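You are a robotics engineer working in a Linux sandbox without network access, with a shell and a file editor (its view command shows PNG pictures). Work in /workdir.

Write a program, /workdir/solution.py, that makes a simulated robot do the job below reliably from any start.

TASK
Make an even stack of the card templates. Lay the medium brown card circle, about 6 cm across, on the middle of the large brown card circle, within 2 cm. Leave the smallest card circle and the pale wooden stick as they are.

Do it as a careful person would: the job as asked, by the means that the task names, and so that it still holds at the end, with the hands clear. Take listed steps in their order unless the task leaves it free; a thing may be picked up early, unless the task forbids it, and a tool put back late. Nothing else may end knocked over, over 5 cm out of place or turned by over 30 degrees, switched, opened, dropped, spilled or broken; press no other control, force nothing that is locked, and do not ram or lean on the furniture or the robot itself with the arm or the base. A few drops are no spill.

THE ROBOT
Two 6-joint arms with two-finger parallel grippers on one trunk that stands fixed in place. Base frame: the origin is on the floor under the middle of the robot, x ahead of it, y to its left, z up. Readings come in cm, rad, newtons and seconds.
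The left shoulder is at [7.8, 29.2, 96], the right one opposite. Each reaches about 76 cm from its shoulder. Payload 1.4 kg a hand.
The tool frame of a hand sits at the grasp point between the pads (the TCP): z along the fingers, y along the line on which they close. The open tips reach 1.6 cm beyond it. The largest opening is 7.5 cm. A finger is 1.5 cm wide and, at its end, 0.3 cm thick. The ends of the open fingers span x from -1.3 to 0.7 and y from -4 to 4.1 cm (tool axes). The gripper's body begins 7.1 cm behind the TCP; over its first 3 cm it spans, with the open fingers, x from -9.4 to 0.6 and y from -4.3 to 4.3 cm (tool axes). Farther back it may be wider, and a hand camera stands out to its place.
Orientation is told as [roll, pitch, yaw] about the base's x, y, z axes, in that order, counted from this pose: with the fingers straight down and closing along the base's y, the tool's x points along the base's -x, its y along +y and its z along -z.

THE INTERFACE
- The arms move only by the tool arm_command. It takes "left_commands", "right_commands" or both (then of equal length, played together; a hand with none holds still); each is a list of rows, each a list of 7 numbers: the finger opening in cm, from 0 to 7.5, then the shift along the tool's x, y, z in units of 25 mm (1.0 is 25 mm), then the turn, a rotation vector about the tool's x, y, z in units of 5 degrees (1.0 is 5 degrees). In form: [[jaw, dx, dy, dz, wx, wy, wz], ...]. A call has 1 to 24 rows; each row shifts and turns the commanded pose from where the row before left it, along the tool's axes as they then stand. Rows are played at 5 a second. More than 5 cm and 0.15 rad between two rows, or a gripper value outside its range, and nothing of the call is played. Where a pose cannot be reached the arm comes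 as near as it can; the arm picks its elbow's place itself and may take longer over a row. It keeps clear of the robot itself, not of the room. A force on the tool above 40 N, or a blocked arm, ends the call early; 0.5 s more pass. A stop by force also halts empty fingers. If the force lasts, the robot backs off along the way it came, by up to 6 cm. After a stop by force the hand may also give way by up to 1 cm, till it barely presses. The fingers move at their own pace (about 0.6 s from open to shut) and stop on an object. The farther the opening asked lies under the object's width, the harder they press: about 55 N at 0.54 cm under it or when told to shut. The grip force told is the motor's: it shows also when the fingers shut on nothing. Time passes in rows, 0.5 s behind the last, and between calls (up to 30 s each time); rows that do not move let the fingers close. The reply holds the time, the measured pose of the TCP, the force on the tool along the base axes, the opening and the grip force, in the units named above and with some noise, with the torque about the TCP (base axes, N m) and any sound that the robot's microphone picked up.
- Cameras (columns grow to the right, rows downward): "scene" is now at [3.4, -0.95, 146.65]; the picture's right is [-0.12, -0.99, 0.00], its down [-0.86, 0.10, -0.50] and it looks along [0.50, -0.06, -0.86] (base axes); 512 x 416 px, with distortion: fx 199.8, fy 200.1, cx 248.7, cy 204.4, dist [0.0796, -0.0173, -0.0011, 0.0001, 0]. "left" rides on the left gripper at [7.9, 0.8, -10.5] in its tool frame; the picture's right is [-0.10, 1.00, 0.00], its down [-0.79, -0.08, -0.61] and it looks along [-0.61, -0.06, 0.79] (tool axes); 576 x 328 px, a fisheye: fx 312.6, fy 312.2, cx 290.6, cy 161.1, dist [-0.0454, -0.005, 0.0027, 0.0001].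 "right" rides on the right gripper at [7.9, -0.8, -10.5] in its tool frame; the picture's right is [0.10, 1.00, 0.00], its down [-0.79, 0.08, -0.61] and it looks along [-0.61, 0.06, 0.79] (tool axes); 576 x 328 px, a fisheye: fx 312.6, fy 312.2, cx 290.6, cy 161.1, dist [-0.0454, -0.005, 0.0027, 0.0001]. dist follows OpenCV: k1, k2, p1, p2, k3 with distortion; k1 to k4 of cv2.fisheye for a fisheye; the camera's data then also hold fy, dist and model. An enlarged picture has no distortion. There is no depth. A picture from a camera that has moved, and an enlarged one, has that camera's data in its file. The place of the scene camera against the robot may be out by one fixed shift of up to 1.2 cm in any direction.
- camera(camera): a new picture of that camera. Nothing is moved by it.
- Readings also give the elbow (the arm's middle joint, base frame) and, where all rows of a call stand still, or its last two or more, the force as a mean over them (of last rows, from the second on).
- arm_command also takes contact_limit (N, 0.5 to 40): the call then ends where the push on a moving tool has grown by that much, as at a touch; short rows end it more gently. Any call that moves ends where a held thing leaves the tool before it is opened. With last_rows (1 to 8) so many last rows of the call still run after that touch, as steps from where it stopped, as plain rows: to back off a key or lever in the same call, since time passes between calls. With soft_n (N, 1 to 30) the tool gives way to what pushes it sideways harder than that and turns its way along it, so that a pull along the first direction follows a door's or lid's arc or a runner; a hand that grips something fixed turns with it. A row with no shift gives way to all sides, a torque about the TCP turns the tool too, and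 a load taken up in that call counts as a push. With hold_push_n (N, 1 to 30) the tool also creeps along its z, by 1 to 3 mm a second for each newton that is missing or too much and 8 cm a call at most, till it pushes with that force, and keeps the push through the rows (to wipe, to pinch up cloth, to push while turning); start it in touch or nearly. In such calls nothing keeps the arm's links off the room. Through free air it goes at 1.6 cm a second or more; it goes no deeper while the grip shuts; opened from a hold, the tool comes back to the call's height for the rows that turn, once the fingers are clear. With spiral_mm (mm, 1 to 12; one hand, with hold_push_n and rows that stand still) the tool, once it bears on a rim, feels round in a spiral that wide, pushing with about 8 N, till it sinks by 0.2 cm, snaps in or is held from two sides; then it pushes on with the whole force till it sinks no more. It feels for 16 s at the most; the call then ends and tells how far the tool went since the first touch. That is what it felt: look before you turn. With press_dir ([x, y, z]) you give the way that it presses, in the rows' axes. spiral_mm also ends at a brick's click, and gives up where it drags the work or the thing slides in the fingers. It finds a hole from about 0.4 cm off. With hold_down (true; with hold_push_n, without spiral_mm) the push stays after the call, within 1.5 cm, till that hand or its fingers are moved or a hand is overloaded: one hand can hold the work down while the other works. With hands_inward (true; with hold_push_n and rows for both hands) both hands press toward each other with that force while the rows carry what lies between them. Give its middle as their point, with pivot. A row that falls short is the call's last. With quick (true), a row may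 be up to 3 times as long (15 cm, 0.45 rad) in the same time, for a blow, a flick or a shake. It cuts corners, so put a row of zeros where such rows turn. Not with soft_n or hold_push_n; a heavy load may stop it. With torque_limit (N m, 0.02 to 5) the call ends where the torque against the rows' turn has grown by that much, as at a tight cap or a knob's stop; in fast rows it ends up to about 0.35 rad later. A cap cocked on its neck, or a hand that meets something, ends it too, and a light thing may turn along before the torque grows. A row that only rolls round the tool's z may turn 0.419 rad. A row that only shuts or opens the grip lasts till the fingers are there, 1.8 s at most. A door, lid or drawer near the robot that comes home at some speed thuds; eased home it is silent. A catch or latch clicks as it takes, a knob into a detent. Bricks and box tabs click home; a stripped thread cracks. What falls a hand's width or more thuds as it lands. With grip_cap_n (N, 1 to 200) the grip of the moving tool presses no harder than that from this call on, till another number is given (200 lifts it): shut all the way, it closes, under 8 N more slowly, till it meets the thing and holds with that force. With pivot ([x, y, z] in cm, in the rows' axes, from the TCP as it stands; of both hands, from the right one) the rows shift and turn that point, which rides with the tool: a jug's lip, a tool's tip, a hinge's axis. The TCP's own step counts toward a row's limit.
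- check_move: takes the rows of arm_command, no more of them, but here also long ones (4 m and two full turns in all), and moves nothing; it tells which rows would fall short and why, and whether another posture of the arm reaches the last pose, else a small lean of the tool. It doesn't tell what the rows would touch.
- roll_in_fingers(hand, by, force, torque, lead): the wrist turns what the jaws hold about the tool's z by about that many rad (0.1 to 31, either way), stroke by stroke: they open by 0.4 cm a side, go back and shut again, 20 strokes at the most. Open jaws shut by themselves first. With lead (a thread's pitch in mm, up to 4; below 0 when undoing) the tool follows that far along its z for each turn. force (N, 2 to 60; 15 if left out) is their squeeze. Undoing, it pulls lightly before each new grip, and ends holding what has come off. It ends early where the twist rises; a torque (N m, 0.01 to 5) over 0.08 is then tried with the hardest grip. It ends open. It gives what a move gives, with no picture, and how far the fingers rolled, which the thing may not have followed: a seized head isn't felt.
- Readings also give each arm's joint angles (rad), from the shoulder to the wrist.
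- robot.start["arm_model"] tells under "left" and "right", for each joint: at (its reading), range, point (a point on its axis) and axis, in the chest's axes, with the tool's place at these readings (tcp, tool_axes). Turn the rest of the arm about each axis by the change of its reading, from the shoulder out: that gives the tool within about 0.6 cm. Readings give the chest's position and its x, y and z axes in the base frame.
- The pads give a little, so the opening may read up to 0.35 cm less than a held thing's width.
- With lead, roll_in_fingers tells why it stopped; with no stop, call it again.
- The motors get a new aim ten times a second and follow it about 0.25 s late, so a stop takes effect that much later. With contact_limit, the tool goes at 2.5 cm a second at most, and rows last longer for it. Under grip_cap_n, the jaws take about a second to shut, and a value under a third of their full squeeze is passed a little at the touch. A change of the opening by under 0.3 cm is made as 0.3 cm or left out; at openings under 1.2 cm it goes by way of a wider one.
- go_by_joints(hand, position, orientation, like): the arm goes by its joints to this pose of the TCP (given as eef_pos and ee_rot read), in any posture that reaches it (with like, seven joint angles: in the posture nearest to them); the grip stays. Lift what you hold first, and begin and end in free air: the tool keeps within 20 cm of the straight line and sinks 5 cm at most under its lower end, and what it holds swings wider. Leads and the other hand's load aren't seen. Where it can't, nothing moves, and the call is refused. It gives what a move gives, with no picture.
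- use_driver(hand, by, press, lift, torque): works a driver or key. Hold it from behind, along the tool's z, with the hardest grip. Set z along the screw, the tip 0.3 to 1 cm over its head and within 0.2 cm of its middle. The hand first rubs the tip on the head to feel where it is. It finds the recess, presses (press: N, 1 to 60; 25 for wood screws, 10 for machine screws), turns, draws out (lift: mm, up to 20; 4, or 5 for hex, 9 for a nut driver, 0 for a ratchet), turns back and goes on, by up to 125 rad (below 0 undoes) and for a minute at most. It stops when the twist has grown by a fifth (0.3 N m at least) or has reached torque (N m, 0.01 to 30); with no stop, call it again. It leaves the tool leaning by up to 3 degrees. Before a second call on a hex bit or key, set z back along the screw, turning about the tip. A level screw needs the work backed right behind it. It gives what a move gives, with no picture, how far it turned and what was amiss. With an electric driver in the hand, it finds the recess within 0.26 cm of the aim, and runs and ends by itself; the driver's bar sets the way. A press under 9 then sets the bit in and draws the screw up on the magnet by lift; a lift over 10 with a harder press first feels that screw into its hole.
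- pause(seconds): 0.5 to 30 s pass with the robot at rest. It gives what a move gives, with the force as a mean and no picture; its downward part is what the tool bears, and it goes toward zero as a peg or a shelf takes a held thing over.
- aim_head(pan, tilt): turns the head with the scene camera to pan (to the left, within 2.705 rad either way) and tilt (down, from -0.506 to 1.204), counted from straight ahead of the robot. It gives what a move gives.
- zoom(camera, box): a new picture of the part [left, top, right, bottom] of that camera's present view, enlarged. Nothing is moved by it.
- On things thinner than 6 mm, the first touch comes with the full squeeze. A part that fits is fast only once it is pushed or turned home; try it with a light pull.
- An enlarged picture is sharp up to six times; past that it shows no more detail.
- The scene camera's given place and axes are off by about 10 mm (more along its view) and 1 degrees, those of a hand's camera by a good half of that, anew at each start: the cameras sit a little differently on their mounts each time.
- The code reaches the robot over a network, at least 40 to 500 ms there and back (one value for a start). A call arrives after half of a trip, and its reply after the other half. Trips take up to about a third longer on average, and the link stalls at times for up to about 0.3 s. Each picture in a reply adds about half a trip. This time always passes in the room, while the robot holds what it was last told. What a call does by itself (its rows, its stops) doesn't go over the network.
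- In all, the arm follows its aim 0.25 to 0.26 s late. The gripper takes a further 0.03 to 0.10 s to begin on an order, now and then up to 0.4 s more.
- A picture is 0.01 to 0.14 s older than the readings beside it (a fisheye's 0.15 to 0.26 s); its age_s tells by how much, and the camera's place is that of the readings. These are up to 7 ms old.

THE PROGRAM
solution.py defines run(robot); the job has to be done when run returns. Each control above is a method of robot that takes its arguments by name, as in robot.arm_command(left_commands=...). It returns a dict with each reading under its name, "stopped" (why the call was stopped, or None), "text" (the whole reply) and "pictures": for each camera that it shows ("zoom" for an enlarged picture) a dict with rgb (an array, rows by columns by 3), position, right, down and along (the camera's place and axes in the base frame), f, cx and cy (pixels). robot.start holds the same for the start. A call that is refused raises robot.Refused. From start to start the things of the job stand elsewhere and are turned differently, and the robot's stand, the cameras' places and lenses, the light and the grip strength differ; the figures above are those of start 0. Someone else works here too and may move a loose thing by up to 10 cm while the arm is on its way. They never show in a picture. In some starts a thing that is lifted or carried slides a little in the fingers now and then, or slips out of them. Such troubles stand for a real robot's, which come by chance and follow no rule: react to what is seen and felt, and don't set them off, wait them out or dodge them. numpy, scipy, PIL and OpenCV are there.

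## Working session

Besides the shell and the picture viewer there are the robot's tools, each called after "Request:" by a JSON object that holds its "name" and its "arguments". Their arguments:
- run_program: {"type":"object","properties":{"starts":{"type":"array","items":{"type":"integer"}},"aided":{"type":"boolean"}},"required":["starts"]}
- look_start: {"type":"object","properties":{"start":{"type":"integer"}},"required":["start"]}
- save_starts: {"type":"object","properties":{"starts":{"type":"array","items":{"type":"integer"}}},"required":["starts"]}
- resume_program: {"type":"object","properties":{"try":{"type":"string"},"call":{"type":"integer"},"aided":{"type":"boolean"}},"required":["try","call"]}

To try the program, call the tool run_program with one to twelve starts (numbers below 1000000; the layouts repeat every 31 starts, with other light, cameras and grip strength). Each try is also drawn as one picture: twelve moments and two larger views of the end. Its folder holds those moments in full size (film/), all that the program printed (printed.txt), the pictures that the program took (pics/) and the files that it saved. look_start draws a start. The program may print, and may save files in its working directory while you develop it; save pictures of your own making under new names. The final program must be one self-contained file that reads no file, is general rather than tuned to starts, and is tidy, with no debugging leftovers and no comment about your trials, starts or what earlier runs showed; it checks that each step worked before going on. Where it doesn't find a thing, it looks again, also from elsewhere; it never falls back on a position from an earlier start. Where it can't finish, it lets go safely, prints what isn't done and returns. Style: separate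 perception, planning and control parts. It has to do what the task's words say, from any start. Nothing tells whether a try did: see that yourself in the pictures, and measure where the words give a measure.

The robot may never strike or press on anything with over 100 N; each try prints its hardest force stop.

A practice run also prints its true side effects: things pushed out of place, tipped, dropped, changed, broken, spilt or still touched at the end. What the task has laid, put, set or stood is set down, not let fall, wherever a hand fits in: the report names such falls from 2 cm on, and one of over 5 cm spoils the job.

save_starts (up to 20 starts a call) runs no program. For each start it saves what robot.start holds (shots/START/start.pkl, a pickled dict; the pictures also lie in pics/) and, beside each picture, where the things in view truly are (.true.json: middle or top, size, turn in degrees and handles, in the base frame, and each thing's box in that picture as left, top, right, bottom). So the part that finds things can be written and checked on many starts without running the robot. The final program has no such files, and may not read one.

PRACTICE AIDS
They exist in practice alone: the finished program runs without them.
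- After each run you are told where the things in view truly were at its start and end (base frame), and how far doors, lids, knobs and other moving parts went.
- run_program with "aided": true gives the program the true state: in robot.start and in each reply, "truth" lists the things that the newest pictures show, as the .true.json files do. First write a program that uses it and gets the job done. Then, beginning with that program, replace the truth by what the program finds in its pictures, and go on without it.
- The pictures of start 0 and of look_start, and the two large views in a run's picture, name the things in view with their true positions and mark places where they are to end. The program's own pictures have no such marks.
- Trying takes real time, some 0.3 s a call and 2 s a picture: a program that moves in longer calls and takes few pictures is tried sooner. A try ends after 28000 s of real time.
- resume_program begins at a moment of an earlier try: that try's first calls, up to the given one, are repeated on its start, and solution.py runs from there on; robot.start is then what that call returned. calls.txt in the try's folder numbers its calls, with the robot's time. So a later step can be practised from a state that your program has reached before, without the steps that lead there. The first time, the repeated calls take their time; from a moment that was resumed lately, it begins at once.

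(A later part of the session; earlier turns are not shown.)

```bash
cd /workdir; cat dev/main.py | sed -n 480,1000p
```

```text
        spot = large.centre + away * (large.radius - 2.0)
        if abs(spot - medium.centre) < medium.radius + 2.0:
            continue
        tool = tool_axes(-away * slope(lean), towards(chain.base - spot) * turn(roll))
        tip = xyz(spot, BENCH_HEIGHT)
        postures = [chain.solve(tip - back * tool[:, 2], tool) for back in (0, STANDOFF)]
        if all(chain.at_ease(angles) for angles in postures):
            room = min(clearance(chain.balls(angles), other_arm) for angles in postures)
            if room > 1.5:
                options.append((lean + 0.3 * abs(offset) - 10 * min(room, 4.5), spot - large.centre, tool))
    if not options:
        raise Setback("there is no room for a hand to hold the large card")
    return min(options, key=lambda option: option[0])[1:]


@dataclass(frozen=True)
class Route:
    """Places of the medium card's centre, counted from the large card's centre."""
    via: complex
    launch: complex         # just short of the rim
    landing: complex        # just over the rim
    grip: complex           # the fingertip, counted from the medium card's centre


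def plan_route(layout):
    """The way over the large card's rim that is most slanted and keeps clearest of other things."""
    large, medium = layout.large, layout.medium
    touch = large.radius + medium.radius
    start = medium.centre - large.centre

    def cost(begin, end, grip, keep_off=0.0):
        begin, end = np.broadcast_arrays(np.atleast_1d(begin), end)
        centres = np.linspace(begin, end, 20)
        solid, cloth = layout.room(large.centre + centres)
        finger = np.minimum(*layout.room(large.centre + centres + grip))
        intrusions = ((30, medium.radius + 0.5 - solid), (1.5, medium.radius - cloth),
                      (100, 1.5 - finger), (100, keep_off - abs(centres)))
        density = 0.2 + sum(weight * np.maximum(depth, 0) ** 2 for weight, depth in intrusions)
        return density.mean(axis=0) * abs(end - begin)

    options = []
    for side in turn(np.arange(0, 360, 4)):
        launch, grip = side * (touch + 0.5), side * (medium.radius - 0.6)
        vias = Grid((start + launch) / 2, 0.75 * abs(start - launch) + 1, 0.1 * abs(start - launch) + 0.1).places
        vias = vias.ravel()
        approach = cost(start, vias, grip, touch + 0.4) + cost(vias, launch, grip, touch + 0.4)
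        for slant in (-55, -40, -25, 0, 25, 40, 55):
            stroke = launch - side * turn(slant) * np.arange(0, 6, 0.05)
            landing = stroke[np.argmax(abs(stroke) < touch - 0.9)]
            total = approach.min() + cost(launch, landing, grip) + cost(landing, 0, grip) + 0.2 * (55 - abs(slant))
            options.append((total[0], Route(vias[approach.argmin()], launch, landing, grip)))
    total, route = min(options, key=lambda option: option[0])
    if total > 120:
        raise Setback("there is no free way between the cards")
    return route


# ------------------------------------------------------------------- control

STIFFNESS = np.array([80, 80, 80, 10, 10, 10]) * 100.0      # of the joints, N cm / rad
JOINT_FRICTION = np.array([40, 90, 70, 6, 5, 4])            # N cm
CARD_FRICTION = 0.35
FINGERS_DOWN = np.diag([-1.0, 1.0, -1.0])                   # the tool's axes at orientation zero
LIGHT_PRESS, HOLDING_PRESS, CROSSING_PRESSES = 3.0, 6.0, (10.0, 12.0, 13.0)


class Hand:
    """One arm used as a single finger. Its joints are springs, so it presses by aiming past."""

    def __init__(self, robot, side):
        self.robot, self.side = robot, side
        self.chain = Chain(robot.start, side)
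        self.readings = robot.start
        self.command = self.pose
        self.tool = FINGERS_DOWN
        self.force = 0.0
        self.low = False

    @property
    def pose(self):
        matrix = Rotation.from_euler("xyz", self.readings[f"{self.side}_ee_rot"]).as_matrix()
        return np.array(self.readings[f"{self.side}_eef_pos"]), matrix @ FINGERS_DOWN

    @property
    def tip(self):
        tcp, tool = self.pose
        return tcp + tool @ TIP

    @property
    def place(self):
        return flat(self.tip)

    @property
    def angles(self):
        return np.array(self.readings[f"{self.side}_joint angles"])[self.chain.moving]

    def picture(self):
        return self.robot.camera(camera=self.side)["pictures"][self.side]

    def _check(self, reply):
        self.readings = reply
        if reply["stopped"] or "out of reach" in reply["text"]:
            self.command, self.force = self.pose, 0.0
            raise Setback(f"the {self.side} arm was held up: {reply['stopped'] or 'out of reach'}")

    def _move(self, tcp, tool, step, rest=0):
        """Move the command straight to this pose, fingers shut, by at most step in a row."""
        now, axes = self.command
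        twist = Rotation.from_matrix(axes.T @ tool).as_rotvec()
        count = max(1, int(np.ceil(max(np.linalg.norm(tcp - now) / step, np.linalg.norm(twist) / 0.1))))
        rows = [[0.0, *((axes @ rotation(twist * row / count)).T @ (tcp - now) / count / 2.5).tolist(),
                 *(np.degrees(twist / count) / 5).tolist()] for row in range(count)] + [[0.0] * 7] * rest
        self.command = tcp, tool
        for first in range(0, len(rows), 24):
            self._check(self.robot.arm_command(**{f"{self.side}_commands": rows[first:first + 24]}))

    def _aim(self, tip, force=np.zeros(3), motion=np.zeros(3), step=0.5, rest=0):
        """Command the pose that holds the tip there, exerting force while moving along motion."""
        angles = self.chain.solve(tip, self.tool)
        if angles is None:
            raise Setback(f"the {self.side} hand cannot reach that far")
        jacobian = self.chain.jacobian(angles)
        rates = np.linalg.solve(jacobian, np.r_[motion, 0, 0, 0])
        torques = jacobian[:3].T @ force + JOINT_FRICTION * np.tanh(rates / 0.003)
        self._move(*self.chain.forward(angles + torques / STIFFNESS)[:2], step, rest)

    def travel(self, tip, tool):
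        """A long move through free air."""
        tcp = tip - tool @ TIP
        orientation = Rotation.from_matrix(tool @ FINGERS_DOWN).as_euler("xyz")
        try:
            reply = self.robot.go_by_joints(hand=self.side, position=tcp.tolist(), orientation=orientation.tolist())
        except self.robot.Refused as refusal:
            raise Setback(f"the {self.side} arm cannot get there: {refusal}") from None
        self.command, self.tool = (tcp, tool), tool
        self._check(reply)

    def come_near(self, place, tool):
        self.travel(xyz(place, BENCH_HEIGHT) - STANDOFF * tool[:, 2], tool)
        self._move(*self.command, step=1.0, rest=3)
        self.low = True

    def hover(self, place, height, trim=0j):
        target = xyz(place, height)
        self._aim(target + xyz(trim), motion=target - self.tip, step=1.5, rest=1)

    def land(self, place, height, force):
        """Set the tip down on the surface, which is expected at about this height."""
        trim = 0j
        for level in height + np.array([2.0, 1.4, 1.0, 0.6, 0.2]):
            before = self.tip[2]
            self.hover(place, level, trim)
            if self.tip[2] > level + 0.3 and abs(self.tip[2] - before) < 0.08:
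                break
            trim += 0.4 * (place - self.place)
        for _ in range(6):
            before = self.tip[2]
            self._aim(xyz(place + trim / 2, before), -force * UP, -0.5 * UP, rest=1)
            if before - self.tip[2] < 0.15:
                self.force = force
                return
        raise Setback(f"the {self.side} fingertip found no surface")

    def press(self, force):
        self._aim(self.tip, -force * UP)
        self.force = force

    def drag(self, shift, stride=2.0):
        """Slide what lies under the tip by shift, keeping up the press."""
        goal, heading, trim = self.place + shift, towards(shift), 0j
        for _ in range(int(abs(shift) / stride) + 6):
            left = goal - self.place
            if abs(left) < 0.2 or (left / heading).real < 0.05:
                return
            direction = xyz(towards(left))
            waypoint = self.place + towards(left) * min(abs(left), stride)
            self._aim(xyz(waypoint + trim, self.tip[2]), self.force * (CARD_FRICTION * direction - UP),
                      direction, step=0.4)
            trim += 0.7 * (waypoint - self.place)
            if abs(trim) > 4.0:
                raise Setback(f"the {self.side} fingertip is stuck")

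    def lift(self, by=1.5):
        """Take the sideways load off first, or the card would follow."""
        tip = self.tip
        if self.force:
            self._aim(tip, -UP, step=1.0)
            self.force = 0.0
        self._aim(tip + by * UP, motion=UP, step=1.0)

    def back_off(self):
        """Let go and draw back from the surface, whatever happened before."""
        if not self.low:
            return
        try:
            self.lift(2.0)
        except Setback as setback:
            print(setback)
        for _ in range(4):
            missing = BENCH_HEIGHT + 10 - self.tip[2]
            if missing < 1:
                break
            tcp, tool = self.command
            try:
                self._move(tcp - min(missing, 10) * self.pose[1][:, 2], tool, step=2.0)
            except Setback as setback:
                print(setback)
        self.low = False

    def park(self, swing=0.0):
        """Wait beside the work, out of the head camera's way."""
        outward = turn(np.sign(self.chain.base.imag) * (5 + swing))
        self.travel(xyz(self.chain.base + 21 * outward, BENCH_HEIGHT + 23), tool_axes(0j, -outward))


# ------------------------------------------------------------------- the job

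WORK_AREA, WORK_REACH = 42 + 0j, 30.0       # what both hands can reach
ROUNDS = 9


class Job:
    def __init__(self, robot):
        self.robot = robot
        self.left, self.right = Hand(robot, "left"), Hand(robot, "right")
        self.medium_radius = MEDIUM_RADIUS
        self.large_home = None
        self.crossings = 0
        self.reference = None

    def run(self):
        """Returns what is left undone, or None."""
        for rounds_left in range(ROUNDS, -1, -1):
            try:
                layout = self.survey()
                miss = abs(layout.medium.centre - layout.large.centre)
                strayed = self.strayed(layout.large)
                if miss < (CENTRED if rounds_left else 1.8) and not (strayed and rounds_left):
                    print(f"The medium card lies {miss:.1f} cm from the middle of the large one.")
                    return None
                undone = f"the medium card is {miss:.1f} cm from the middle of the large one"
                if rounds_left and strayed and (miss < CENTRED or abs(strayed) > 2.5):
                    self.move_large(layout, -strayed)
                elif rounds_left:
                    self.stack(layout)
            except Setback as setback:
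                undone = str(setback)
                print(f"Setback: {setback}.")
            finally:
                for hand in sorted((self.left, self.right), key=lambda hand: -hand.force):
                    hand.back_off()
        return undone

    def strayed(self, large):
        """How far this work has pushed the large card, if that is worth undoing."""
        if self.large_home is None or abs(large.centre - self.large_home) > 5.0:
            self.large_home = large.centre
        shift = large.centre - self.large_home
        return shift if abs(shift) > 1.2 else 0

    # Looking from afar

    def zoom(self, scene, centre, half):
        """An enlarged head camera view of the square about centre."""
        corners = scene.surface_pixels(centre + half * np.array([1, -1, 1j, -1j]))
        rows, columns = scene.light.shape
        box = np.clip([corners.min(axis=0), corners.max(axis=0)], 0, [columns, rows])
        return View(self.robot.zoom(camera="scene", box=box.astype(int).ravel().tolist())["pictures"]["zoom"])

    def survey(self):
        """Park the arms and find both cards, from other angles too if need be."""
        for swing, pan in ((0, 0.0), (25, 0.4), (25, -0.4)):
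            for hand in (self.left, self.right):
                hand.park(swing)
            self.robot.aim_head(pan=pan, tilt=1.05)
            scene = View(self.robot.camera(camera="scene")["pictures"]["scene"])
            wide = self.zoom(scene, WORK_AREA * np.exp(0.5j * pan), WORK_REACH)
            large = find_large(wide, WORK_AREA, WORK_REACH)
            if not large:
                continue
            medium = find_medium_beside(wide, large)
            if medium:
                self.medium_radius = medium.radius
            else:
                close = self.zoom(scene, large.centre, large.radius + 2)
                medium = find_outline(close, large, Disc(large.centre, self.medium_radius), large.radius)
            if medium:
                self.reference = scene, wide, WORK_AREA * np.exp(0.5j * pan)
                return Layout(wide, large, medium)
        raise Setback("the two cards are not both to be seen")

    def check_undisturbed(self, layout, hand):
        scene, before, centre = self.reference
        if has_changed(before, self.zoom(scene, centre, WORK_REACH), layout.grid, hand.chain.balls(hand.angles)):
            raise Setback("something was moved")

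    # Working with a fingertip

    @staticmethod
    def look(hand, tracker, on_medium):
        tracker.update(hand.picture(), hand.tip, hand.force > 0, on_medium)
        return tracker.medium if on_medium else tracker.large

    def approach(self, hand, tool, layout, on_medium, offset):
        """Hover over a card, at offset from its centre; returns the hand's tracker."""
        tracker = Tracker(layout)
        hand.come_near((layout.medium if on_medium else layout.large).centre + offset, tool)
        hand.hover(self.look(hand, tracker, on_medium).centre + offset, tracker.height + 3.0)
        self.look(hand, tracker, on_medium)
        return tracker

    def set_down(self, hand, tracker, on_medium, offset, tolerance):
        """Put the fingertip on a card at offset from its centre; tolerance is for the distance."""
        card, trim = tracker.medium if on_medium else tracker.large, 0j
        for attempt in range(5):
            hand.land(card.centre + offset + trim, tracker.height, LIGHT_PRESS)
            card = self.look(hand, tracker, on_medium)
            reached = hand.place - card.centre
            if abs(abs(reached) - abs(offset)) < tolerance * (1 + 0.2 * attempt) and abs(reached - offset) < 3 * tolerance:
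                return
            if attempt:
                trim += 0.6 * (offset - reached)
            hand.lift()
        raise Setback("the fingertip does not land where it should")

    def slide(self, hand, tracker, goal, tolerance, stride=2.0, longest=5.0):
        """Slide the medium card until its centre is at goal, counted from the large card's centre."""
        for _ in range(int(abs(tracker.large.centre + goal - tracker.medium.centre) / longest) + 3):
            shift = tracker.large.centre + goal - tracker.medium.centre
            if abs(shift) < tolerance:
                return
            self.advance(hand, tracker, shift * min(1, longest / abs(shift)), stride)
        if abs(tracker.large.centre + goal - tracker.medium.centre) > 2 * tolerance:
            raise Setback("the medium card does not follow")

    def advance(self, hand, tracker, shift, stride=2.0):
        """Drag the medium card by shift and look at the result."""
        grip = hand.place - tracker.medium.centre
        hand.drag(shift, stride)
        tracker.medium = tracker.medium.at(hand.place - grip)
        medium = self.look(hand, tracker, True)
        if abs(hand.place - medium.centre) > medium.radius:
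            raise Setback("the fingertip has slipped off the medium card")

    def stack(self, layout):
        large, medium = layout.large, layout.medium
        slider, holder = ((self.left, self.right) if medium.centre.imag > large.centre.imag
                          else (self.right, self.left))
        route = plan_route(layout) if medium.overlap(large) < 0.4 else None
        grip = route.grip if route else towards(medium.centre - large.centre) * (medium.radius - 1.2)
        tool = plan_slider(slider.chain, medium.centre + grip, large.centre + grip, -towards(grip))
        tracker = self.approach(slider, tool, layout, True, grip)
        self.check_undisturbed(layout, slider)
        self.set_down(slider, tracker, True, grip, 0.25 if route else 0.5)
        if route:
            self.cross_rim(slider, tracker, route)
        self.slide_to_middle(slider, holder, tracker, layout)

    def cross_rim(self, slider, tracker, route):
        """Bring the medium card's leading rim over the large card, which is free to give way."""
        self.slide(slider, tracker, route.via, 0.5)
        self.slide(slider, tracker, route.launch, 0.3)
        grip = (slider.place - tracker.medium.centre) / route.grip
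        if abs(np.angle(grip)) > 0.5 or abs(abs(grip) - 1) > 0.12:
            slider.lift()
            self.set_down(slider, tracker, True, route.grip, 0.25)
            self.slide(slider, tracker, route.launch, 0.4)
        slider.press(CROSSING_PRESSES[min(self.crossings, len(CROSSING_PRESSES) - 1)])
        self.crossings += 1
        for _ in range(3):
            self.advance(slider, tracker, tracker.large.centre + route.landing - tracker.medium.centre, 1.5)
            overlap = tracker.medium.overlap(tracker.large)
            if overlap > 0.4:
                slider.press(LIGHT_PRESS)
                return
            if overlap > -0.15:
                break
        slider.press(LIGHT_PRESS)
        self.withdraw(slider, tracker, "the medium card pushed the large one instead of riding up")

    def withdraw(self, slider, tracker, reason):
        side = towards(tracker.medium.centre - tracker.large.centre)
        slider.drag(side * (tracker.medium.overlap(tracker.large) + 1.0))
        raise Setback(reason)

    def slide_to_middle(self, slider, holder, tracker, layout):
        """Hold the large card with the other hand and slide the medium one across it."""
        def overlap_by(depth):
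            missing = depth - tracker.medium.overlap(tracker.large)
            if missing > 0.3:
                self.advance(slider, tracker, towards(tracker.large.centre - tracker.medium.centre) * missing)
            return missing > 0.3

        if overlap_by(2.0) and tracker.medium.overlap(tracker.large) < 1.0:
            self.withdraw(slider, tracker, "the cards caught on each other")
        way = tracker.large.centre - tracker.medium.centre
        ending = slider.chain.solve(slider.tip + xyz(way), slider.tool)
        sweep = np.vstack([slider.chain.balls(angles) for angles in (slider.angles, ending) if angles is not None])
        offset, tool = plan_holder(holder.chain, layout.large, layout.medium.at(layout.large.centre - way),
                                   towards(way), sweep)
        self.set_down(holder, self.approach(holder, tool, layout, False, offset), False, offset, 0.7)
        holder.press(HOLDING_PRESS)
        self.advance(slider, tracker, 0)
        if overlap_by(4.3) and not find_outline(tracker.view, tracker.large, tracker.medium, 1.0):
            self.withdraw(slider, tracker, "the medium card does not show on top of the large one")
        self.slide(slider, tracker, 0, 0.35, stride=1.3, longest=3.5)

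    def move_large(self, layout, shift):
        """Drag the large card back by its free part, on the side away from the medium one."""
        large, medium = layout.large, layout.medium
        hand = self.right if large.centre.imag < 10 else self.left
        inward = towards(hand.chain.base - large.centre)
        side = max((inward * turn(angle) for angle in (0, -50, 50)),
                   key=lambda side: min(abs(large.centre + 5.5 * side - medium.centre), 5.0))
        offset = side * (large.radius + medium.radius) / 2
        tracker = self.approach(hand, tool_axes(-inward * slope(10), inward * turn(-75)), layout, False, offset)
        self.set_down(hand, tracker, False, offset, 0.7)
        hand.drag(shift)


def run(robot):
    job = Job(robot)
    undone = job.run()
    if undone:
        print(f"Not done: the medium card is not stacked on the large one; {undone}.")
```

```bash
cd /workdir; cat dev/dbg.py; cat dev/mk.sh; cat dev/lg.sh; cat solution.py; ls dev runs
```

```text
# ======================= dev-only wrapper =======================
import pickle as _pk, time as _tm, traceback as _tb, functools as _ft
np.set_printoptions(precision=2, suppress=True, linewidth=170)
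_LOG = []
def _log(*a):
    with open('log.txt', 'a') as f: f.write(' '.join(str(x) for x in a) + '\n')
def _c(z): return f"({z.real:.2f},{z.imag:.2f})"
def _truth(rep):
    out = {}
    for t in rep.get('truth', []) or []:
        if t['name'] in ('medium card circle', 'large card circle'):
            out[t['name'][0]] = t
    return out
class _Proxy:
    def __init__(s, robot):
        s._r = robot; s.start = robot.start; s.Refused = robot.Refused; s.n = 0; s.truth = {}; s.pics = []
    def __getattr__(s, name):
        fn = getattr(s._r, name)
        def call(**kw):
            try: rep = fn(**kw)
            except Exception as e:
                _log('   !!', name, repr(e)[:300]); raise
            s.n += 1
            s.truth.update(_truth(rep))
            line = f"   [{s.n}] {name} t={rep.get('clock')}"
            if name in ('arm_command', 'go_by_joints'):
                side = kw.get('hand') or ('left' if 'left_commands' in kw else 'right')
                M = Rotation.from_euler('xyz', rep[side + '_ee_rot']).as_matrix() @ FINGERS_DOWN
                tip = np.array(rep[side + '_eef_pos']) + M @ TIP
                line += f" {side[0]} n={len(kw.get(side + '_commands', []))} tip={tip} F={rep[side + '_ft_force']} w={rep[side + '_grip_width']}"
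                if rep['stopped']: line += ' STOP ' + rep['stopped']
            if name in ('camera', 'zoom'):
                s.pics.append((s.n, rep['pictures']))
                if 'l' in s.truth and 'm' in s.truth:
                    L, M = (flat(s.truth[k]['centre']) for k in 'lm')
                    line += f" TRUE L={_c(L)} M-L={_c(M - L)} |{abs(M - L):.2f}| mz={s.truth['m']['centre'][2]} lz={s.truth['l']['centre'][2]}"
            _log(line)
            return rep
        return call
def _trace(cls, name, after=None):
    fn = getattr(cls, name)
    @_ft.wraps(fn)
    def w(self, *a, **k):
        txt = ', '.join(_c(x) if isinstance(x, complex) else (f"{x:.2f}" if isinstance(x, float) else (str(x) if isinstance(x, (int, bool)) else getattr(x, 'side', '.'))) for x in a)
        if not after: _log(f"{getattr(self, 'side', '')} {name}({txt})")
        t0 = _tm.process_time()
        r = fn(self, *a, **k)
        if after: _log(after(self, r, a), f"cpu {_tm.process_time() - t0:.1f}")
        return r
    setattr(cls, name, w)
for _n in ('land', 'press', 'drag', 'lift', 'come_near', 'park', 'back_off'): _trace(Hand, _n)
for _n in ('stack', 'cross_rim', 'withdraw', 'slide_to_middle', 'move_large', 'approach', 'set_down'): _trace(Job, _n)
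def _tr(t, r, a):
    _STATE.append(dict(n=_P.n, tracker=copy.copy(t), tip=a[1]))
    return (f"  TRACK L={_c(t.large.centre)} M-L={_c(t.medium.centre - t.large.centre)} |{abs(t.medium.centre - t.large.centre):.2f}| tip-M={_c(flat(a[1]) - t.medium.centre)} |{abs(flat(a[1]) - t.medium.centre):.2f}|"
            f" h={t.height:.2f} tilt={np.degrees(t.tilt)} yaw={np.degrees(t.yaw):.1f} range={t.tip_range:.2f} px={t.tip_pixel} sup={np.array(t.support)}")
_trace(Tracker, 'update', _tr)
_trace(Job, 'survey', lambda j, l, a: f"SURVEY L={_c(l.large.centre)} r={l.large.radius:.2f} M-L={_c(l.medium.centre - l.large.centre)} r={l.medium.radius:.2f}")
def _wrapf(name, show):
    fn = globals()[name]
    def w(*a, **k):
        t0 = _tm.process_time(); r = fn(*a, **k); _log('  ', name, show(r), f"cpu {_tm.process_time() - t0:.1f}"); return r
    globals()[name] = w
_wrapf('plan_route', lambda r: ' '.join(_c(getattr(r, k)) for k in ('via', 'launch', 'landing', 'grip')))
_wrapf('plan_slider', lambda r: f"z={r[:, 2]} x={r[:, 0]}")
_wrapf('plan_holder', lambda r: f"{_c(r[0])} z={r[1][:, 2]} x={r[1][:, 0]}")
_wrapf('find_outline', lambda r: r and _c(r.centre))
_wrapf('has_changed', str)
_STATE = []
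_real_run = run
_print = print
def print(*a):
    _log('PRINT', *a); _print(*a)
def run(robot):
    global _P
    open('log.txt', 'w').close()
    _P = _Proxy(robot)
    try:
        _real_run(_P)
    except Exception:
        _log(_tb.format_exc()); _print(_tb.format_exc())
    finally:
        st = [dict(n=e['n'], tip=e['tip'], **{k: (v if not isinstance(v, Disc) else (v.centre, v.radius)) for k, v in e['tracker'].__dict__.items() if k != 'view'},
                   origin=e['tracker'].view.origin, axes=e['tracker'].view.axes) for e in _STATE]
        with open('dbg.pkl', 'wb') as f: _pk.dump(dict(pics=_P.pics, states=st), f)
cat /workdir/dev/main.py /workdir/dev/dbg.py > /workdir/solution.py
for d in "$@"; do echo == $d; grep -v 'arm_command\|go_by_joints\|aim_head\| park(\|back_off' /workdir/runs/$d/log.txt | sed 's/ t=None//; s/ cpu .*//; s/ px=\[[^]]*\]//; s/ mz=.*//' | sed -z 's/\n  TRACK/ TR/g'; done
"""Stack the medium card circle on the middle of the large one.

Card this thin cannot be pinched up, so it is slid with the shut fingertips.
Pressing on its trailing rim lifts its leading rim a little; brought against the
large card at a slant, that rim rides up. The other hand then holds the large
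card still while the medium one is slid to its middle.

Lengths are in cm, forces in N, angles in rad. A place on the work surface is a
complex number x + iy in the base frame, and a direction is one of length 1.
"""
import copy
import itertools
from dataclasses import dataclass

import cv2
import numpy as np
from scipy.ndimage import gaussian_filter, map_coordinates, minimum_filter
from scipy.optimize import least_squares
from scipy.spatial.transform import Rotation

MEDIUM_RADIUS = 3.0         # roughly, from the task; the pictures give the real sizes
BENCH_HEIGHT = 75.3         # roughly; the hand cameras and touch give the real height
CENTRED = 1.2               # the task allows 2 cm
TIP = np.array([0.2, 0.0, 1.6])     # end of the shut fingers, in the tool frame
UP = np.array([0.0, 0.0, 1.0])


class Setback(Exception):
    """A step did not work: let go, look again and start from what is there."""


def xyz(place, height=0.0):
    place = np.asarray(place)
    return np.stack([place.real, place.imag, np.full(place.shape, float(height))], axis=-1)


def flat(point):
    return complex(point[0], point[1])


def towards(vector):
    return vector / max(abs(vector), 1e-9)


def turn(degrees):
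    return np.exp(1j * np.radians(degrees))


def rotation(vector):
    return cv2.Rodrigues(np.asarray(vector, float))[0]


# ---------------------------------------------------------------- perception

WARM = 0.3                  # log(red / blue) of card and of wood lies above this


@dataclass(frozen=True)
class Disc:
    centre: complex
    radius: float

    def at(self, centre):
        return Disc(complex(centre), self.radius)

    def overlap(self, other):
        """How far the two rims reach into each other; negative for a gap."""
        return self.radius + other.radius - abs(self.centre - other.centre)


class Grid:
    """A square of evenly spaced places on the work surface."""

    def __init__(self, centre, half, cell):
        steps = np.arange(-round(half / cell), round(half / cell) + 1) * cell
        self.cell = cell
        self.places = centre + steps[None, :] + 1j * steps[:, None]

    def lookup(self, image, places):
        index = (np.asarray(places) - self.places[0, 0]) / self.cell
        return map_coordinates(image, [index.imag, index.real], order=1)

    def peak(self, image, around, reach):
        image = np.where(abs(self.places - around) <= reach, image, -np.inf)
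        best = np.unravel_index(image.argmax(), image.shape)
        return image[best], self.places[best]


class View:
    """A picture, its camera, and the height at which the cards lie in it."""

    def __init__(self, picture, height=BENCH_HEIGHT):
        smooth = cv2.GaussianBlur(picture["rgb"].astype(np.float32), (0, 0), 0.7)
        red, green, blue = np.log(smooth + 4).transpose(2, 0, 1)
        self.warmth = red - blue
        self.tint = green - (red + blue) / 2
        self.light = (red + green + blue) / 3
        self.edges = card_edges(self.warmth, self.light, 1.2)
        self.height = height
        self.origin = np.array(picture["position"], float)
        self.axes = np.array([picture[axis] for axis in ("right", "down", "along")], float)
        self.lens = np.array([[picture["f"], 0, picture["cx"]],
                              [0, picture.get("fy", picture["f"]), picture["cy"]], [0, 0, 1.0]])
        self.distortion = np.array(picture.get("dist", np.zeros(5)), float)
        self.model = cv2.fisheye if picture.get("model") == "fisheye" else cv2

    def turned(self, vector, pivot, height):
        """The same picture with its camera turned about pivot."""
        view, matrix = copy.copy(self), rotation(vector)
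        view.origin = pivot + matrix @ (self.origin - pivot)
        view.axes = self.axes @ matrix.T
        view.height = height
        return view

    def pixels(self, points):
        local = (np.reshape(points, (-1, 3)) - self.origin) @ self.axes.T
        pixels = self.model.projectPoints(local[None], np.zeros(3), np.zeros(3),
                                          self.lens, self.distortion)[0].reshape(-1, 2)
        pixels[local[:, 2] < 1] = -1e3
        return pixels.reshape(np.shape(points)[:-1] + (2,))

    def ray(self, pixel):
        ideal = self.model.undistortPoints(np.array([[pixel]], float), self.lens, self.distortion)
        ray = np.append(ideal, 1.0) @ self.axes
        return ray / np.linalg.norm(ray)

    def surface_pixels(self, places):
        return self.pixels(xyz(places, self.height))

    def from_above(self, grid):
        """Warmth, tint and light at the grid's places; NaN outside the picture."""
        pixels = self.surface_pixels(grid.places)
        return [sample(channel, pixels) for channel in (self.warmth, self.tint, self.light)]


def sample(channel, pixels):
    return cv2.remap(np.ascontiguousarray(channel), pixels.astype(np.float32), None, cv2.INTER_LINEAR,
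                     borderMode=cv2.BORDER_CONSTANT, borderValue=np.nan)


def card_edges(warmth, light, blur):
    """A field that points out of a card along its rim: to colder colours or, on wood, to lighter ones."""
    def gradient(channel):
        return blur * (gaussian_filter(channel, blur, order=(0, 1)) + 1j * gaussian_filter(channel, blur, order=(1, 0)))

    on_wood = minimum_filter(np.nan_to_num(warmth), round(6 * blur) + 1) > WARM
    return np.nan_to_num(2 * on_wood * gradient(light) - gradient(warmth))


def ring_match(field, cell, radius, width, order=1):
    """How well the field's phase is order times the outward direction of a ring about each place."""
    offsets = Grid(0, radius + 2.5 * width, cell).places
    ring = np.exp(-((abs(offsets) - radius) / width) ** 2)
    ring = ring / ring.sum() * np.exp(1j * order * np.angle(offsets))
    return cv2.filter2D(field.real, -1, ring.real) + cv2.filter2D(field.imag, -1, ring.imag)


def spot_disc(view, around, reach, radii, beside=None):
    """Roughly, the card of one of these radii that stands out most; beside is one of the same stock."""
    grid = Grid(around, reach + 1.3 * max(radii), min(radii) / 24)
    warmth, tint, light = view.from_above(grid)
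    edges = card_edges(warmth, light, 1.2)
    edges /= abs(edges) + 0.1
    likeness = 1.0
    if beside:
        inside = abs(grid.places - beside.centre) < beside.radius + 0.3
        edges[inside] = 0
        unlike = np.hypot(warmth - np.nanmedian(warmth[inside]), 3 * (tint - np.nanmedian(tint[inside])))
        likeness = cv2.blur((unlike < 0.15).astype(float), (28, 28))
    found = [(*grid.peak(likeness * ring_match(edges, grid.cell, radius, 0.05 * radius), around, reach), radius)
             for radius in radii]
    _, centre, radius = max(found, key=lambda entry: entry[0])
    return Disc(centre, radius)


SPOKES = turn(np.arange(0, 360, 3))


def rim_pixels(view, disc, window):
    """Where the card ends near the disc's rim: the spokes that show it, the pixels, the normals."""
    rim = view.surface_pixels(disc.centre + disc.radius * SPOKES)
    along = view.surface_pixels(disc.centre + disc.radius * SPOKES * turn(1)) - rim
    normals = np.c_[-along[:, 1], along[:, 0]] / (np.linalg.norm(along, axis=1)[:, None] + 1e-9)
    lines = rim[:, None] + normals[:, None] * np.arange(-window, window + 0.1, 0.25)[None, :, None]
    strength = np.nan_to_num(sample(view.edges.real, lines) * normals[:, :1] + sample(view.edges.imag, lines) * normals[:, 1:])
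    pixels = lines[np.arange(len(SPOKES)), strength.argmax(axis=1)]
    sides = np.stack([pixels - 4 * normals, pixels + 4 * normals])
    warmth, light = sample(view.warmth, sides), sample(view.light, sides)
    shown = (strength.max(axis=1) > 0.06) & (warmth[0] > WARM) & (light[0] - light[1] < 0.5)
    return SPOKES[shown], pixels[shown], normals[shown]


def fit_rims(model, values, spreads):
    """Fit the values of model, which maps them to (view, discs), to the rims in the picture.

    Returns the values and, for each disc, the share of its rim that agrees with them."""
    prior = values = np.array(values, float)
    for window, tolerance in ((12, 4.0), (8, 2.0), (4, 0.8), (3, 0.6)):
        view, discs = model(values)
        rims = [rim_pixels(view, disc, window) for disc in discs]

        def misses(trial):
            view, discs = model(trial)
            return [((view.surface_pixels(disc.centre + disc.radius * spokes) - pixels) * normals).sum(1)
                    if len(spokes) else np.zeros(0)
                    for disc, (spokes, pixels, normals) in zip(discs, rims)]

        def residuals(trial):
            return np.concatenate([*misses(trial), tolerance * (trial - prior) / spreads])

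        values = least_squares(residuals, values, loss="cauchy", f_scale=tolerance, x_scale=spreads).x
    return values, [np.sum(abs(miss) < 1.2) / len(SPOKES) for miss in misses(values)]


def measure_disc(view, rough):
    """The disc's exact place and size, or None if its rim does not show."""
    def model(values):
        return view, [Disc(flat(values), values[2])]

    values, (support,) = fit_rims(model, [rough.centre.real, rough.centre.imag, rough.radius], np.ones(3))
    return model(values)[1][0] if support > 0.35 else None


def find_outline(view, large, expected, reach):
    """The medium card on the large one, from the thin shadow along its rim, or None."""
    grid = Grid(expected.centre, reach + expected.radius + 0.5, 0.05)
    warmth, _, light = view.from_above(grid)
    on_large = (abs(grid.places - large.centre) < large.radius) & (warmth > WARM)
    on_large = cv2.erode(on_large.astype(np.uint8), np.ones((11, 11))) > 0
    if not on_large.any():
        return None
    xx, xy, yy = (gaussian_filter(np.nan_to_num(light), 1.6, order=order)
                  for order in ((0, 2), (1, 1), (2, 0)))
    line = xx - yy + 2j * xy        # across a dark line: its phase is twice the normal's angle
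< truncated lines 324-723 >
...rim += 0.4 * (place - self.place)
        for _ in range(6):
            before = self.tip[2]
            self._aim(xyz(place + trim / 2, before), -force * UP, -0.5 * UP, rest=1)
            if before - self.tip[2] < 0.15:
                self.force = force
                return
        raise Setback(f"the {self.side} fingertip found no surface")

    def press(self, force):
        self._aim(self.tip, -force * UP)
        self.force = force

    def drag(self, shift, stride=2.0):
        """Slide what lies under the tip by shift, keeping up the press."""
        goal, heading, trim = self.place + shift, towards(shift), 0j
        for _ in range(int(abs(shift) / stride) + 6):
            left = goal - self.place
            if abs(left) < 0.2 or (left / heading).real < 0.05:
                return
            direction = xyz(towards(left))
            waypoint = self.place + towards(left) * min(abs(left), stride)
            self._aim(xyz(waypoint + trim, self.tip[2]), self.force * (CARD_FRICTION * direction - UP),
                      direction, step=0.4)
            trim += 0.7 * (waypoint - self.place)
            if abs(trim) > 4.0:
                raise Setback(f"the {self.side} fingertip is stuck")

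    def lift(self, by=1.5):
        """Take the sideways load off first, or the card would follow."""
        tip = self.tip
        if self.force:
            self._aim(tip, -UP, step=1.0)
            self.force = 0.0
        self._aim(tip + by * UP, motion=UP, step=1.0)

    def back_off(self):
        """Let go and draw back from the surface, whatever happened before."""
        if not self.low:
            return
        try:
            self.lift(2.0)
        except Setback as setback:
            print(setback)
        for _ in range(4):
            missing = BENCH_HEIGHT + 10 - self.tip[2]
            if missing < 1:
                break
            tcp, tool = self.command
            try:
                self._move(tcp - min(missing, 10) * self.pose[1][:, 2], tool, step=2.0)
            except Setback as setback:
                print(setback)
        self.low = False

    def park(self, swing=0.0):
        """Wait beside the work, out of the head camera's way."""
        outward = turn(np.sign(self.chain.base.imag) * (5 + swing))
        self.travel(xyz(self.chain.base + 21 * outward, BENCH_HEIGHT + 23), tool_axes(0j, -outward))


# ------------------------------------------------------------------- the job

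WORK_AREA, WORK_REACH = 42 + 0j, 30.0       # what both hands can reach
ROUNDS = 9


class Job:
    def __init__(self, robot):
        self.robot = robot
        self.left, self.right = Hand(robot, "left"), Hand(robot, "right")
        self.medium_radius = MEDIUM_RADIUS
        self.large_home = None
        self.crossings = 0
        self.reference = None

    def run(self):
        """Returns what is left undone, or None."""
        for rounds_left in range(ROUNDS, -1, -1):
            try:
                layout = self.survey()
                miss = abs(layout.medium.centre - layout.large.centre)
                strayed = self.strayed(layout.large)
                if miss < (CENTRED if rounds_left else 1.8) and not (strayed and rounds_left):
                    print(f"The medium card lies {miss:.1f} cm from the middle of the large one.")
                    return None
                undone = f"the medium card is {miss:.1f} cm from the middle of the large one"
                if rounds_left and strayed and (miss < CENTRED or abs(strayed) > 2.5):
                    self.move_large(layout, -strayed)
                elif rounds_left:
                    self.stack(layout)
            except Setback as setback:
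                undone = str(setback)
                print(f"Setback: {setback}.")
            finally:
                for hand in sorted((self.left, self.right), key=lambda hand: -hand.force):
                    hand.back_off()
        return undone

    def strayed(self, large):
        """How far this work has pushed the large card, if that is worth undoing."""
        if self.large_home is None or abs(large.centre - self.large_home) > 5.0:
            self.large_home = large.centre
        shift = large.centre - self.large_home
        return shift if abs(shift) > 1.2 else 0

    # Looking from afar

    def zoom(self, scene, centre, half):
        """An enlarged head camera view of the square about centre."""
        corners = scene.surface_pixels(centre + half * np.array([1, -1, 1j, -1j]))
        rows, columns = scene.light.shape
        box = np.clip([corners.min(axis=0), corners.max(axis=0)], 0, [columns, rows])
        return View(self.robot.zoom(camera="scene", box=box.astype(int).ravel().tolist())["pictures"]["zoom"])

    def survey(self):
        """Park the arms and find both cards, from other angles too if need be."""
        for swing, pan in ((0, 0.0), (25, 0.4), (25, -0.4)):
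            for hand in (self.left, self.right):
                hand.park(swing)
            self.robot.aim_head(pan=pan, tilt=1.05)
            scene = View(self.robot.camera(camera="scene")["pictures"]["scene"])
            wide = self.zoom(scene, WORK_AREA * np.exp(0.5j * pan), WORK_REACH)
            large = find_large(wide, WORK_AREA, WORK_REACH)
            if not large:
                continue
            medium = find_medium_beside(wide, large)
            if medium:
                self.medium_radius = medium.radius
            else:
                close = self.zoom(scene, large.centre, large.radius + 2)
                medium = find_outline(close, large, Disc(large.centre, self.medium_radius), large.radius)
            if medium:
                self.reference = scene, wide, WORK_AREA * np.exp(0.5j * pan)
                return Layout(wide, large, medium)
        raise Setback("the two cards are not both to be seen")

    def check_undisturbed(self, layout, hand):
        scene, before, centre = self.reference
        if has_changed(before, self.zoom(scene, centre, WORK_REACH), layout.grid, hand.chain.balls(hand.angles)):
            raise Setback("something was moved")

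    # Working with a fingertip

    @staticmethod
    def look(hand, tracker, on_medium):
        tracker.update(hand.picture(), hand.tip, hand.force > 0, on_medium)
        return tracker.medium if on_medium else tracker.large

    def approach(self, hand, tool, layout, on_medium, offset):
        """Hover over a card, at offset from its centre; returns the hand's tracker."""
        tracker = Tracker(layout)
        hand.come_near((layout.medium if on_medium else layout.large).centre + offset, tool)
        hand.hover(self.look(hand, tracker, on_medium).centre + offset, tracker.height + 3.0)
        self.look(hand, tracker, on_medium)
        return tracker

    def set_down(self, hand, tracker, on_medium, offset, tolerance):
        """Put the fingertip on a card at offset from its centre; tolerance is for the distance."""
        card, trim = tracker.medium if on_medium else tracker.large, 0j
        for attempt in range(5):
            hand.land(card.centre + offset + trim, tracker.height, LIGHT_PRESS)
            card = self.look(hand, tracker, on_medium)
            reached = hand.place - card.centre
            if abs(abs(reached) - abs(offset)) < tolerance * (1 + 0.2 * attempt) and abs(reached - offset) < 3 * tolerance:
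                return
            if attempt:
                trim += 0.6 * (offset - reached)
            hand.lift()
        raise Setback("the fingertip does not land where it should")

    def slide(self, hand, tracker, goal, tolerance, stride=2.0, longest=5.0):
        """Slide the medium card until its centre is at goal, counted from the large card's centre."""
        for _ in range(int(abs(tracker.large.centre + goal - tracker.medium.centre) / longest) + 3):
            shift = tracker.large.centre + goal - tracker.medium.centre
            if abs(shift) < tolerance:
                return
            self.advance(hand, tracker, shift * min(1, longest / abs(shift)), stride)
        if abs(tracker.large.centre + goal - tracker.medium.centre) > 2 * tolerance:
            raise Setback("the medium card does not follow")

    def advance(self, hand, tracker, shift, stride=2.0):
        """Drag the medium card by shift and look at the result."""
        grip = hand.place - tracker.medium.centre
        hand.drag(shift, stride)
        tracker.medium = tracker.medium.at(hand.place - grip)
        medium = self.look(hand, tracker, True)
        if abs(hand.place - medium.centre) > medium.radius:
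            raise Setback("the fingertip has slipped off the medium card")

    def stack(self, layout):
        large, medium = layout.large, layout.medium
        slider, holder = ((self.left, self.right) if medium.centre.imag > large.centre.imag
                          else (self.right, self.left))
        route = plan_route(layout) if medium.overlap(large) < 0.4 else None
        grip = route.grip if route else towards(medium.centre - large.centre) * (medium.radius - 1.2)
        tool = plan_slider(slider.chain, medium.centre + grip, large.centre + grip, -towards(grip))
        tracker = self.approach(slider, tool, layout, True, grip)
        self.check_undisturbed(layout, slider)
        self.set_down(slider, tracker, True, grip, 0.25 if route else 0.5)
        if route:
            self.cross_rim(slider, tracker, route)
        self.slide_to_middle(slider, holder, tracker, layout)

    def cross_rim(self, slider, tracker, route):
        """Bring the medium card's leading rim over the large card, which is free to give way."""
        self.slide(slider, tracker, route.via, 0.5)
        self.slide(slider, tracker, route.launch, 0.3)
        grip = (slider.place - tracker.medium.centre) / route.grip
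        if abs(np.angle(grip)) > 0.5 or abs(abs(grip) - 1) > 0.12:
            slider.lift()
            self.set_down(slider, tracker, True, route.grip, 0.25)
            self.slide(slider, tracker, route.launch, 0.4)
        slider.press(CROSSING_PRESSES[min(self.crossings, len(CROSSING_PRESSES) - 1)])
        self.crossings += 1
        for _ in range(3):
            self.advance(slider, tracker, tracker.large.centre + route.landing - tracker.medium.centre, 1.5)
            overlap = tracker.medium.overlap(tracker.large)
            if overlap > 0.4:
                slider.press(LIGHT_PRESS)
                return
            if overlap > -0.15:
                break
        slider.press(LIGHT_PRESS)
        self.withdraw(slider, tracker, "the medium card pushed the large one instead of riding up")

    def withdraw(self, slider, tracker, reason):
        side = towards(tracker.medium.centre - tracker.large.centre)
        slider.drag(side * (tracker.medium.overlap(tracker.large) + 1.0))
        raise Setback(reason)

    def slide_to_middle(self, slider, holder, tracker, layout):
        """Hold the large card with the other hand and slide the medium one across it."""
        def overlap_by(depth):
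            missing = depth - tracker.medium.overlap(tracker.large)
            if missing > 0.3:
                self.advance(slider, tracker, towards(tracker.large.centre - tracker.medium.centre) * missing)
            return missing > 0.3

        if overlap_by(2.0) and tracker.medium.overlap(tracker.large) < 1.0:
            self.withdraw(slider, tracker, "the cards caught on each other")
        way = tracker.large.centre - tracker.medium.centre
        ending = slider.chain.solve(slider.tip + xyz(way), slider.tool)
        sweep = np.vstack([slider.chain.balls(angles) for angles in (slider.angles, ending) if angles is not None])
        offset, tool = plan_holder(holder.chain, layout.large, layout.medium.at(layout.large.centre - way),
                                   towards(way), sweep)
        self.set_down(holder, self.approach(holder, tool, layout, False, offset), False, offset, 0.7)
        holder.press(HOLDING_PRESS)
        self.advance(slider, tracker, 0)
        if overlap_by(4.3) and not find_outline(tracker.view, tracker.large, tracker.medium, 1.0):
            self.withdraw(slider, tracker, "the medium card does not show on top of the large one")
        self.slide(slider, tracker, 0, 0.35, stride=1.3, longest=3.5)

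    def move_large(self, layout, shift):
        """Drag the large card back by its free part, on the side away from the medium one."""
        large, medium = layout.large, layout.medium
        hand = self.right if large.centre.imag < 10 else self.left
        inward = towards(hand.chain.base - large.centre)
        side = max((inward * turn(angle) for angle in (0, -50, 50)),
                   key=lambda side: min(abs(large.centre + 5.5 * side - medium.centre), 5.0))
        offset = side * (large.radius + medium.radius) / 2
        tracker = self.approach(hand, tool_axes(-inward * slope(10), inward * turn(-75)), layout, False, offset)
        self.set_down(hand, tracker, False, offset, 0.7)
        hand.drag(shift)


def run(robot):
    job = Job(robot)
    undone = job.run()
    if undone:
        print(f"Not done: the medium card is not stacked on the large one; {undone}.")

def run(robot):
    np.set_printoptions(precision=2, suppress=True, linewidth=170)
    out=open('log.txt','w')
    hs={s:Hand(robot,s) for s in ('left','right')}
    for h in hs.values(): h.park()
    h=hs['right']; first=True; res=[]
    for spot in (27-5j, 27-15j, 32+0j, 22-8j, 27+3j):
      for lean in (0,14,26):
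        line=''
        for roll in range(-180,180,45):
            tool=tool_axes(turn(20)*slope(lean), towards(h.chain.base-spot)*turn(roll))
            now,axes=h.command
            tcp=xyz(spot,75)-tool@TIP
            rows=[[0.0,*(axes.T@(tcp-12*tool[:,2]-now)/2.5).tolist(),*(np.degrees(Rotation.from_matrix(axes.T@tool).as_rotvec())/5).tolist()]]+[[0,0,0,0.8,0,0,0]]*6
            r=robot.check_move(right_commands=rows)
            if first: print(r.keys(), {k:v for k,v in r.items() if k not in ('truth','pictures')}); first=False
            q=h.chain.solve(xyz(spot,75),tool)
            print(spot,lean,roll,h.chain.at_ease(q),r['text'][:170],file=out)
            res.append((spot,lean,roll,tool,q,r['text']))
    import pickle; pickle.dump((res,robot.start['arm_model'],robot.start['chest position'],robot.start['chest axes']),open('map.pkl','wb'))
dev:
col0.py
dbg.py
e1.py
e2.py
e3.py
e4.py
e5.py
fin0.py
lg.sh
lib0.py
main.py
mk.sh
mont.py
per0.py
pv.py
t1.py
t10.py
t11.py
t2.py
t3.py
t4.py
t5.py
t6.py
t7.py
t8.py
t9.py

runs:
002_start0
003_start1
004_start1
005_start1
006_start1
007_start1
008_start1
009_start1
010_start9
011_start9
012_start9
013_start9
014_start14
014_start9
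015_start14
016_start0
016_start1
017_start1
018_start1
019_start10
019_start2
019_start7
020_start1
021_start1
022_start1
023_start0
023_start2
023_start6
023_start7
024_start11
024_start12
024_start3
024_start4
024_start5
024_start8
025_start3
026_start3
```

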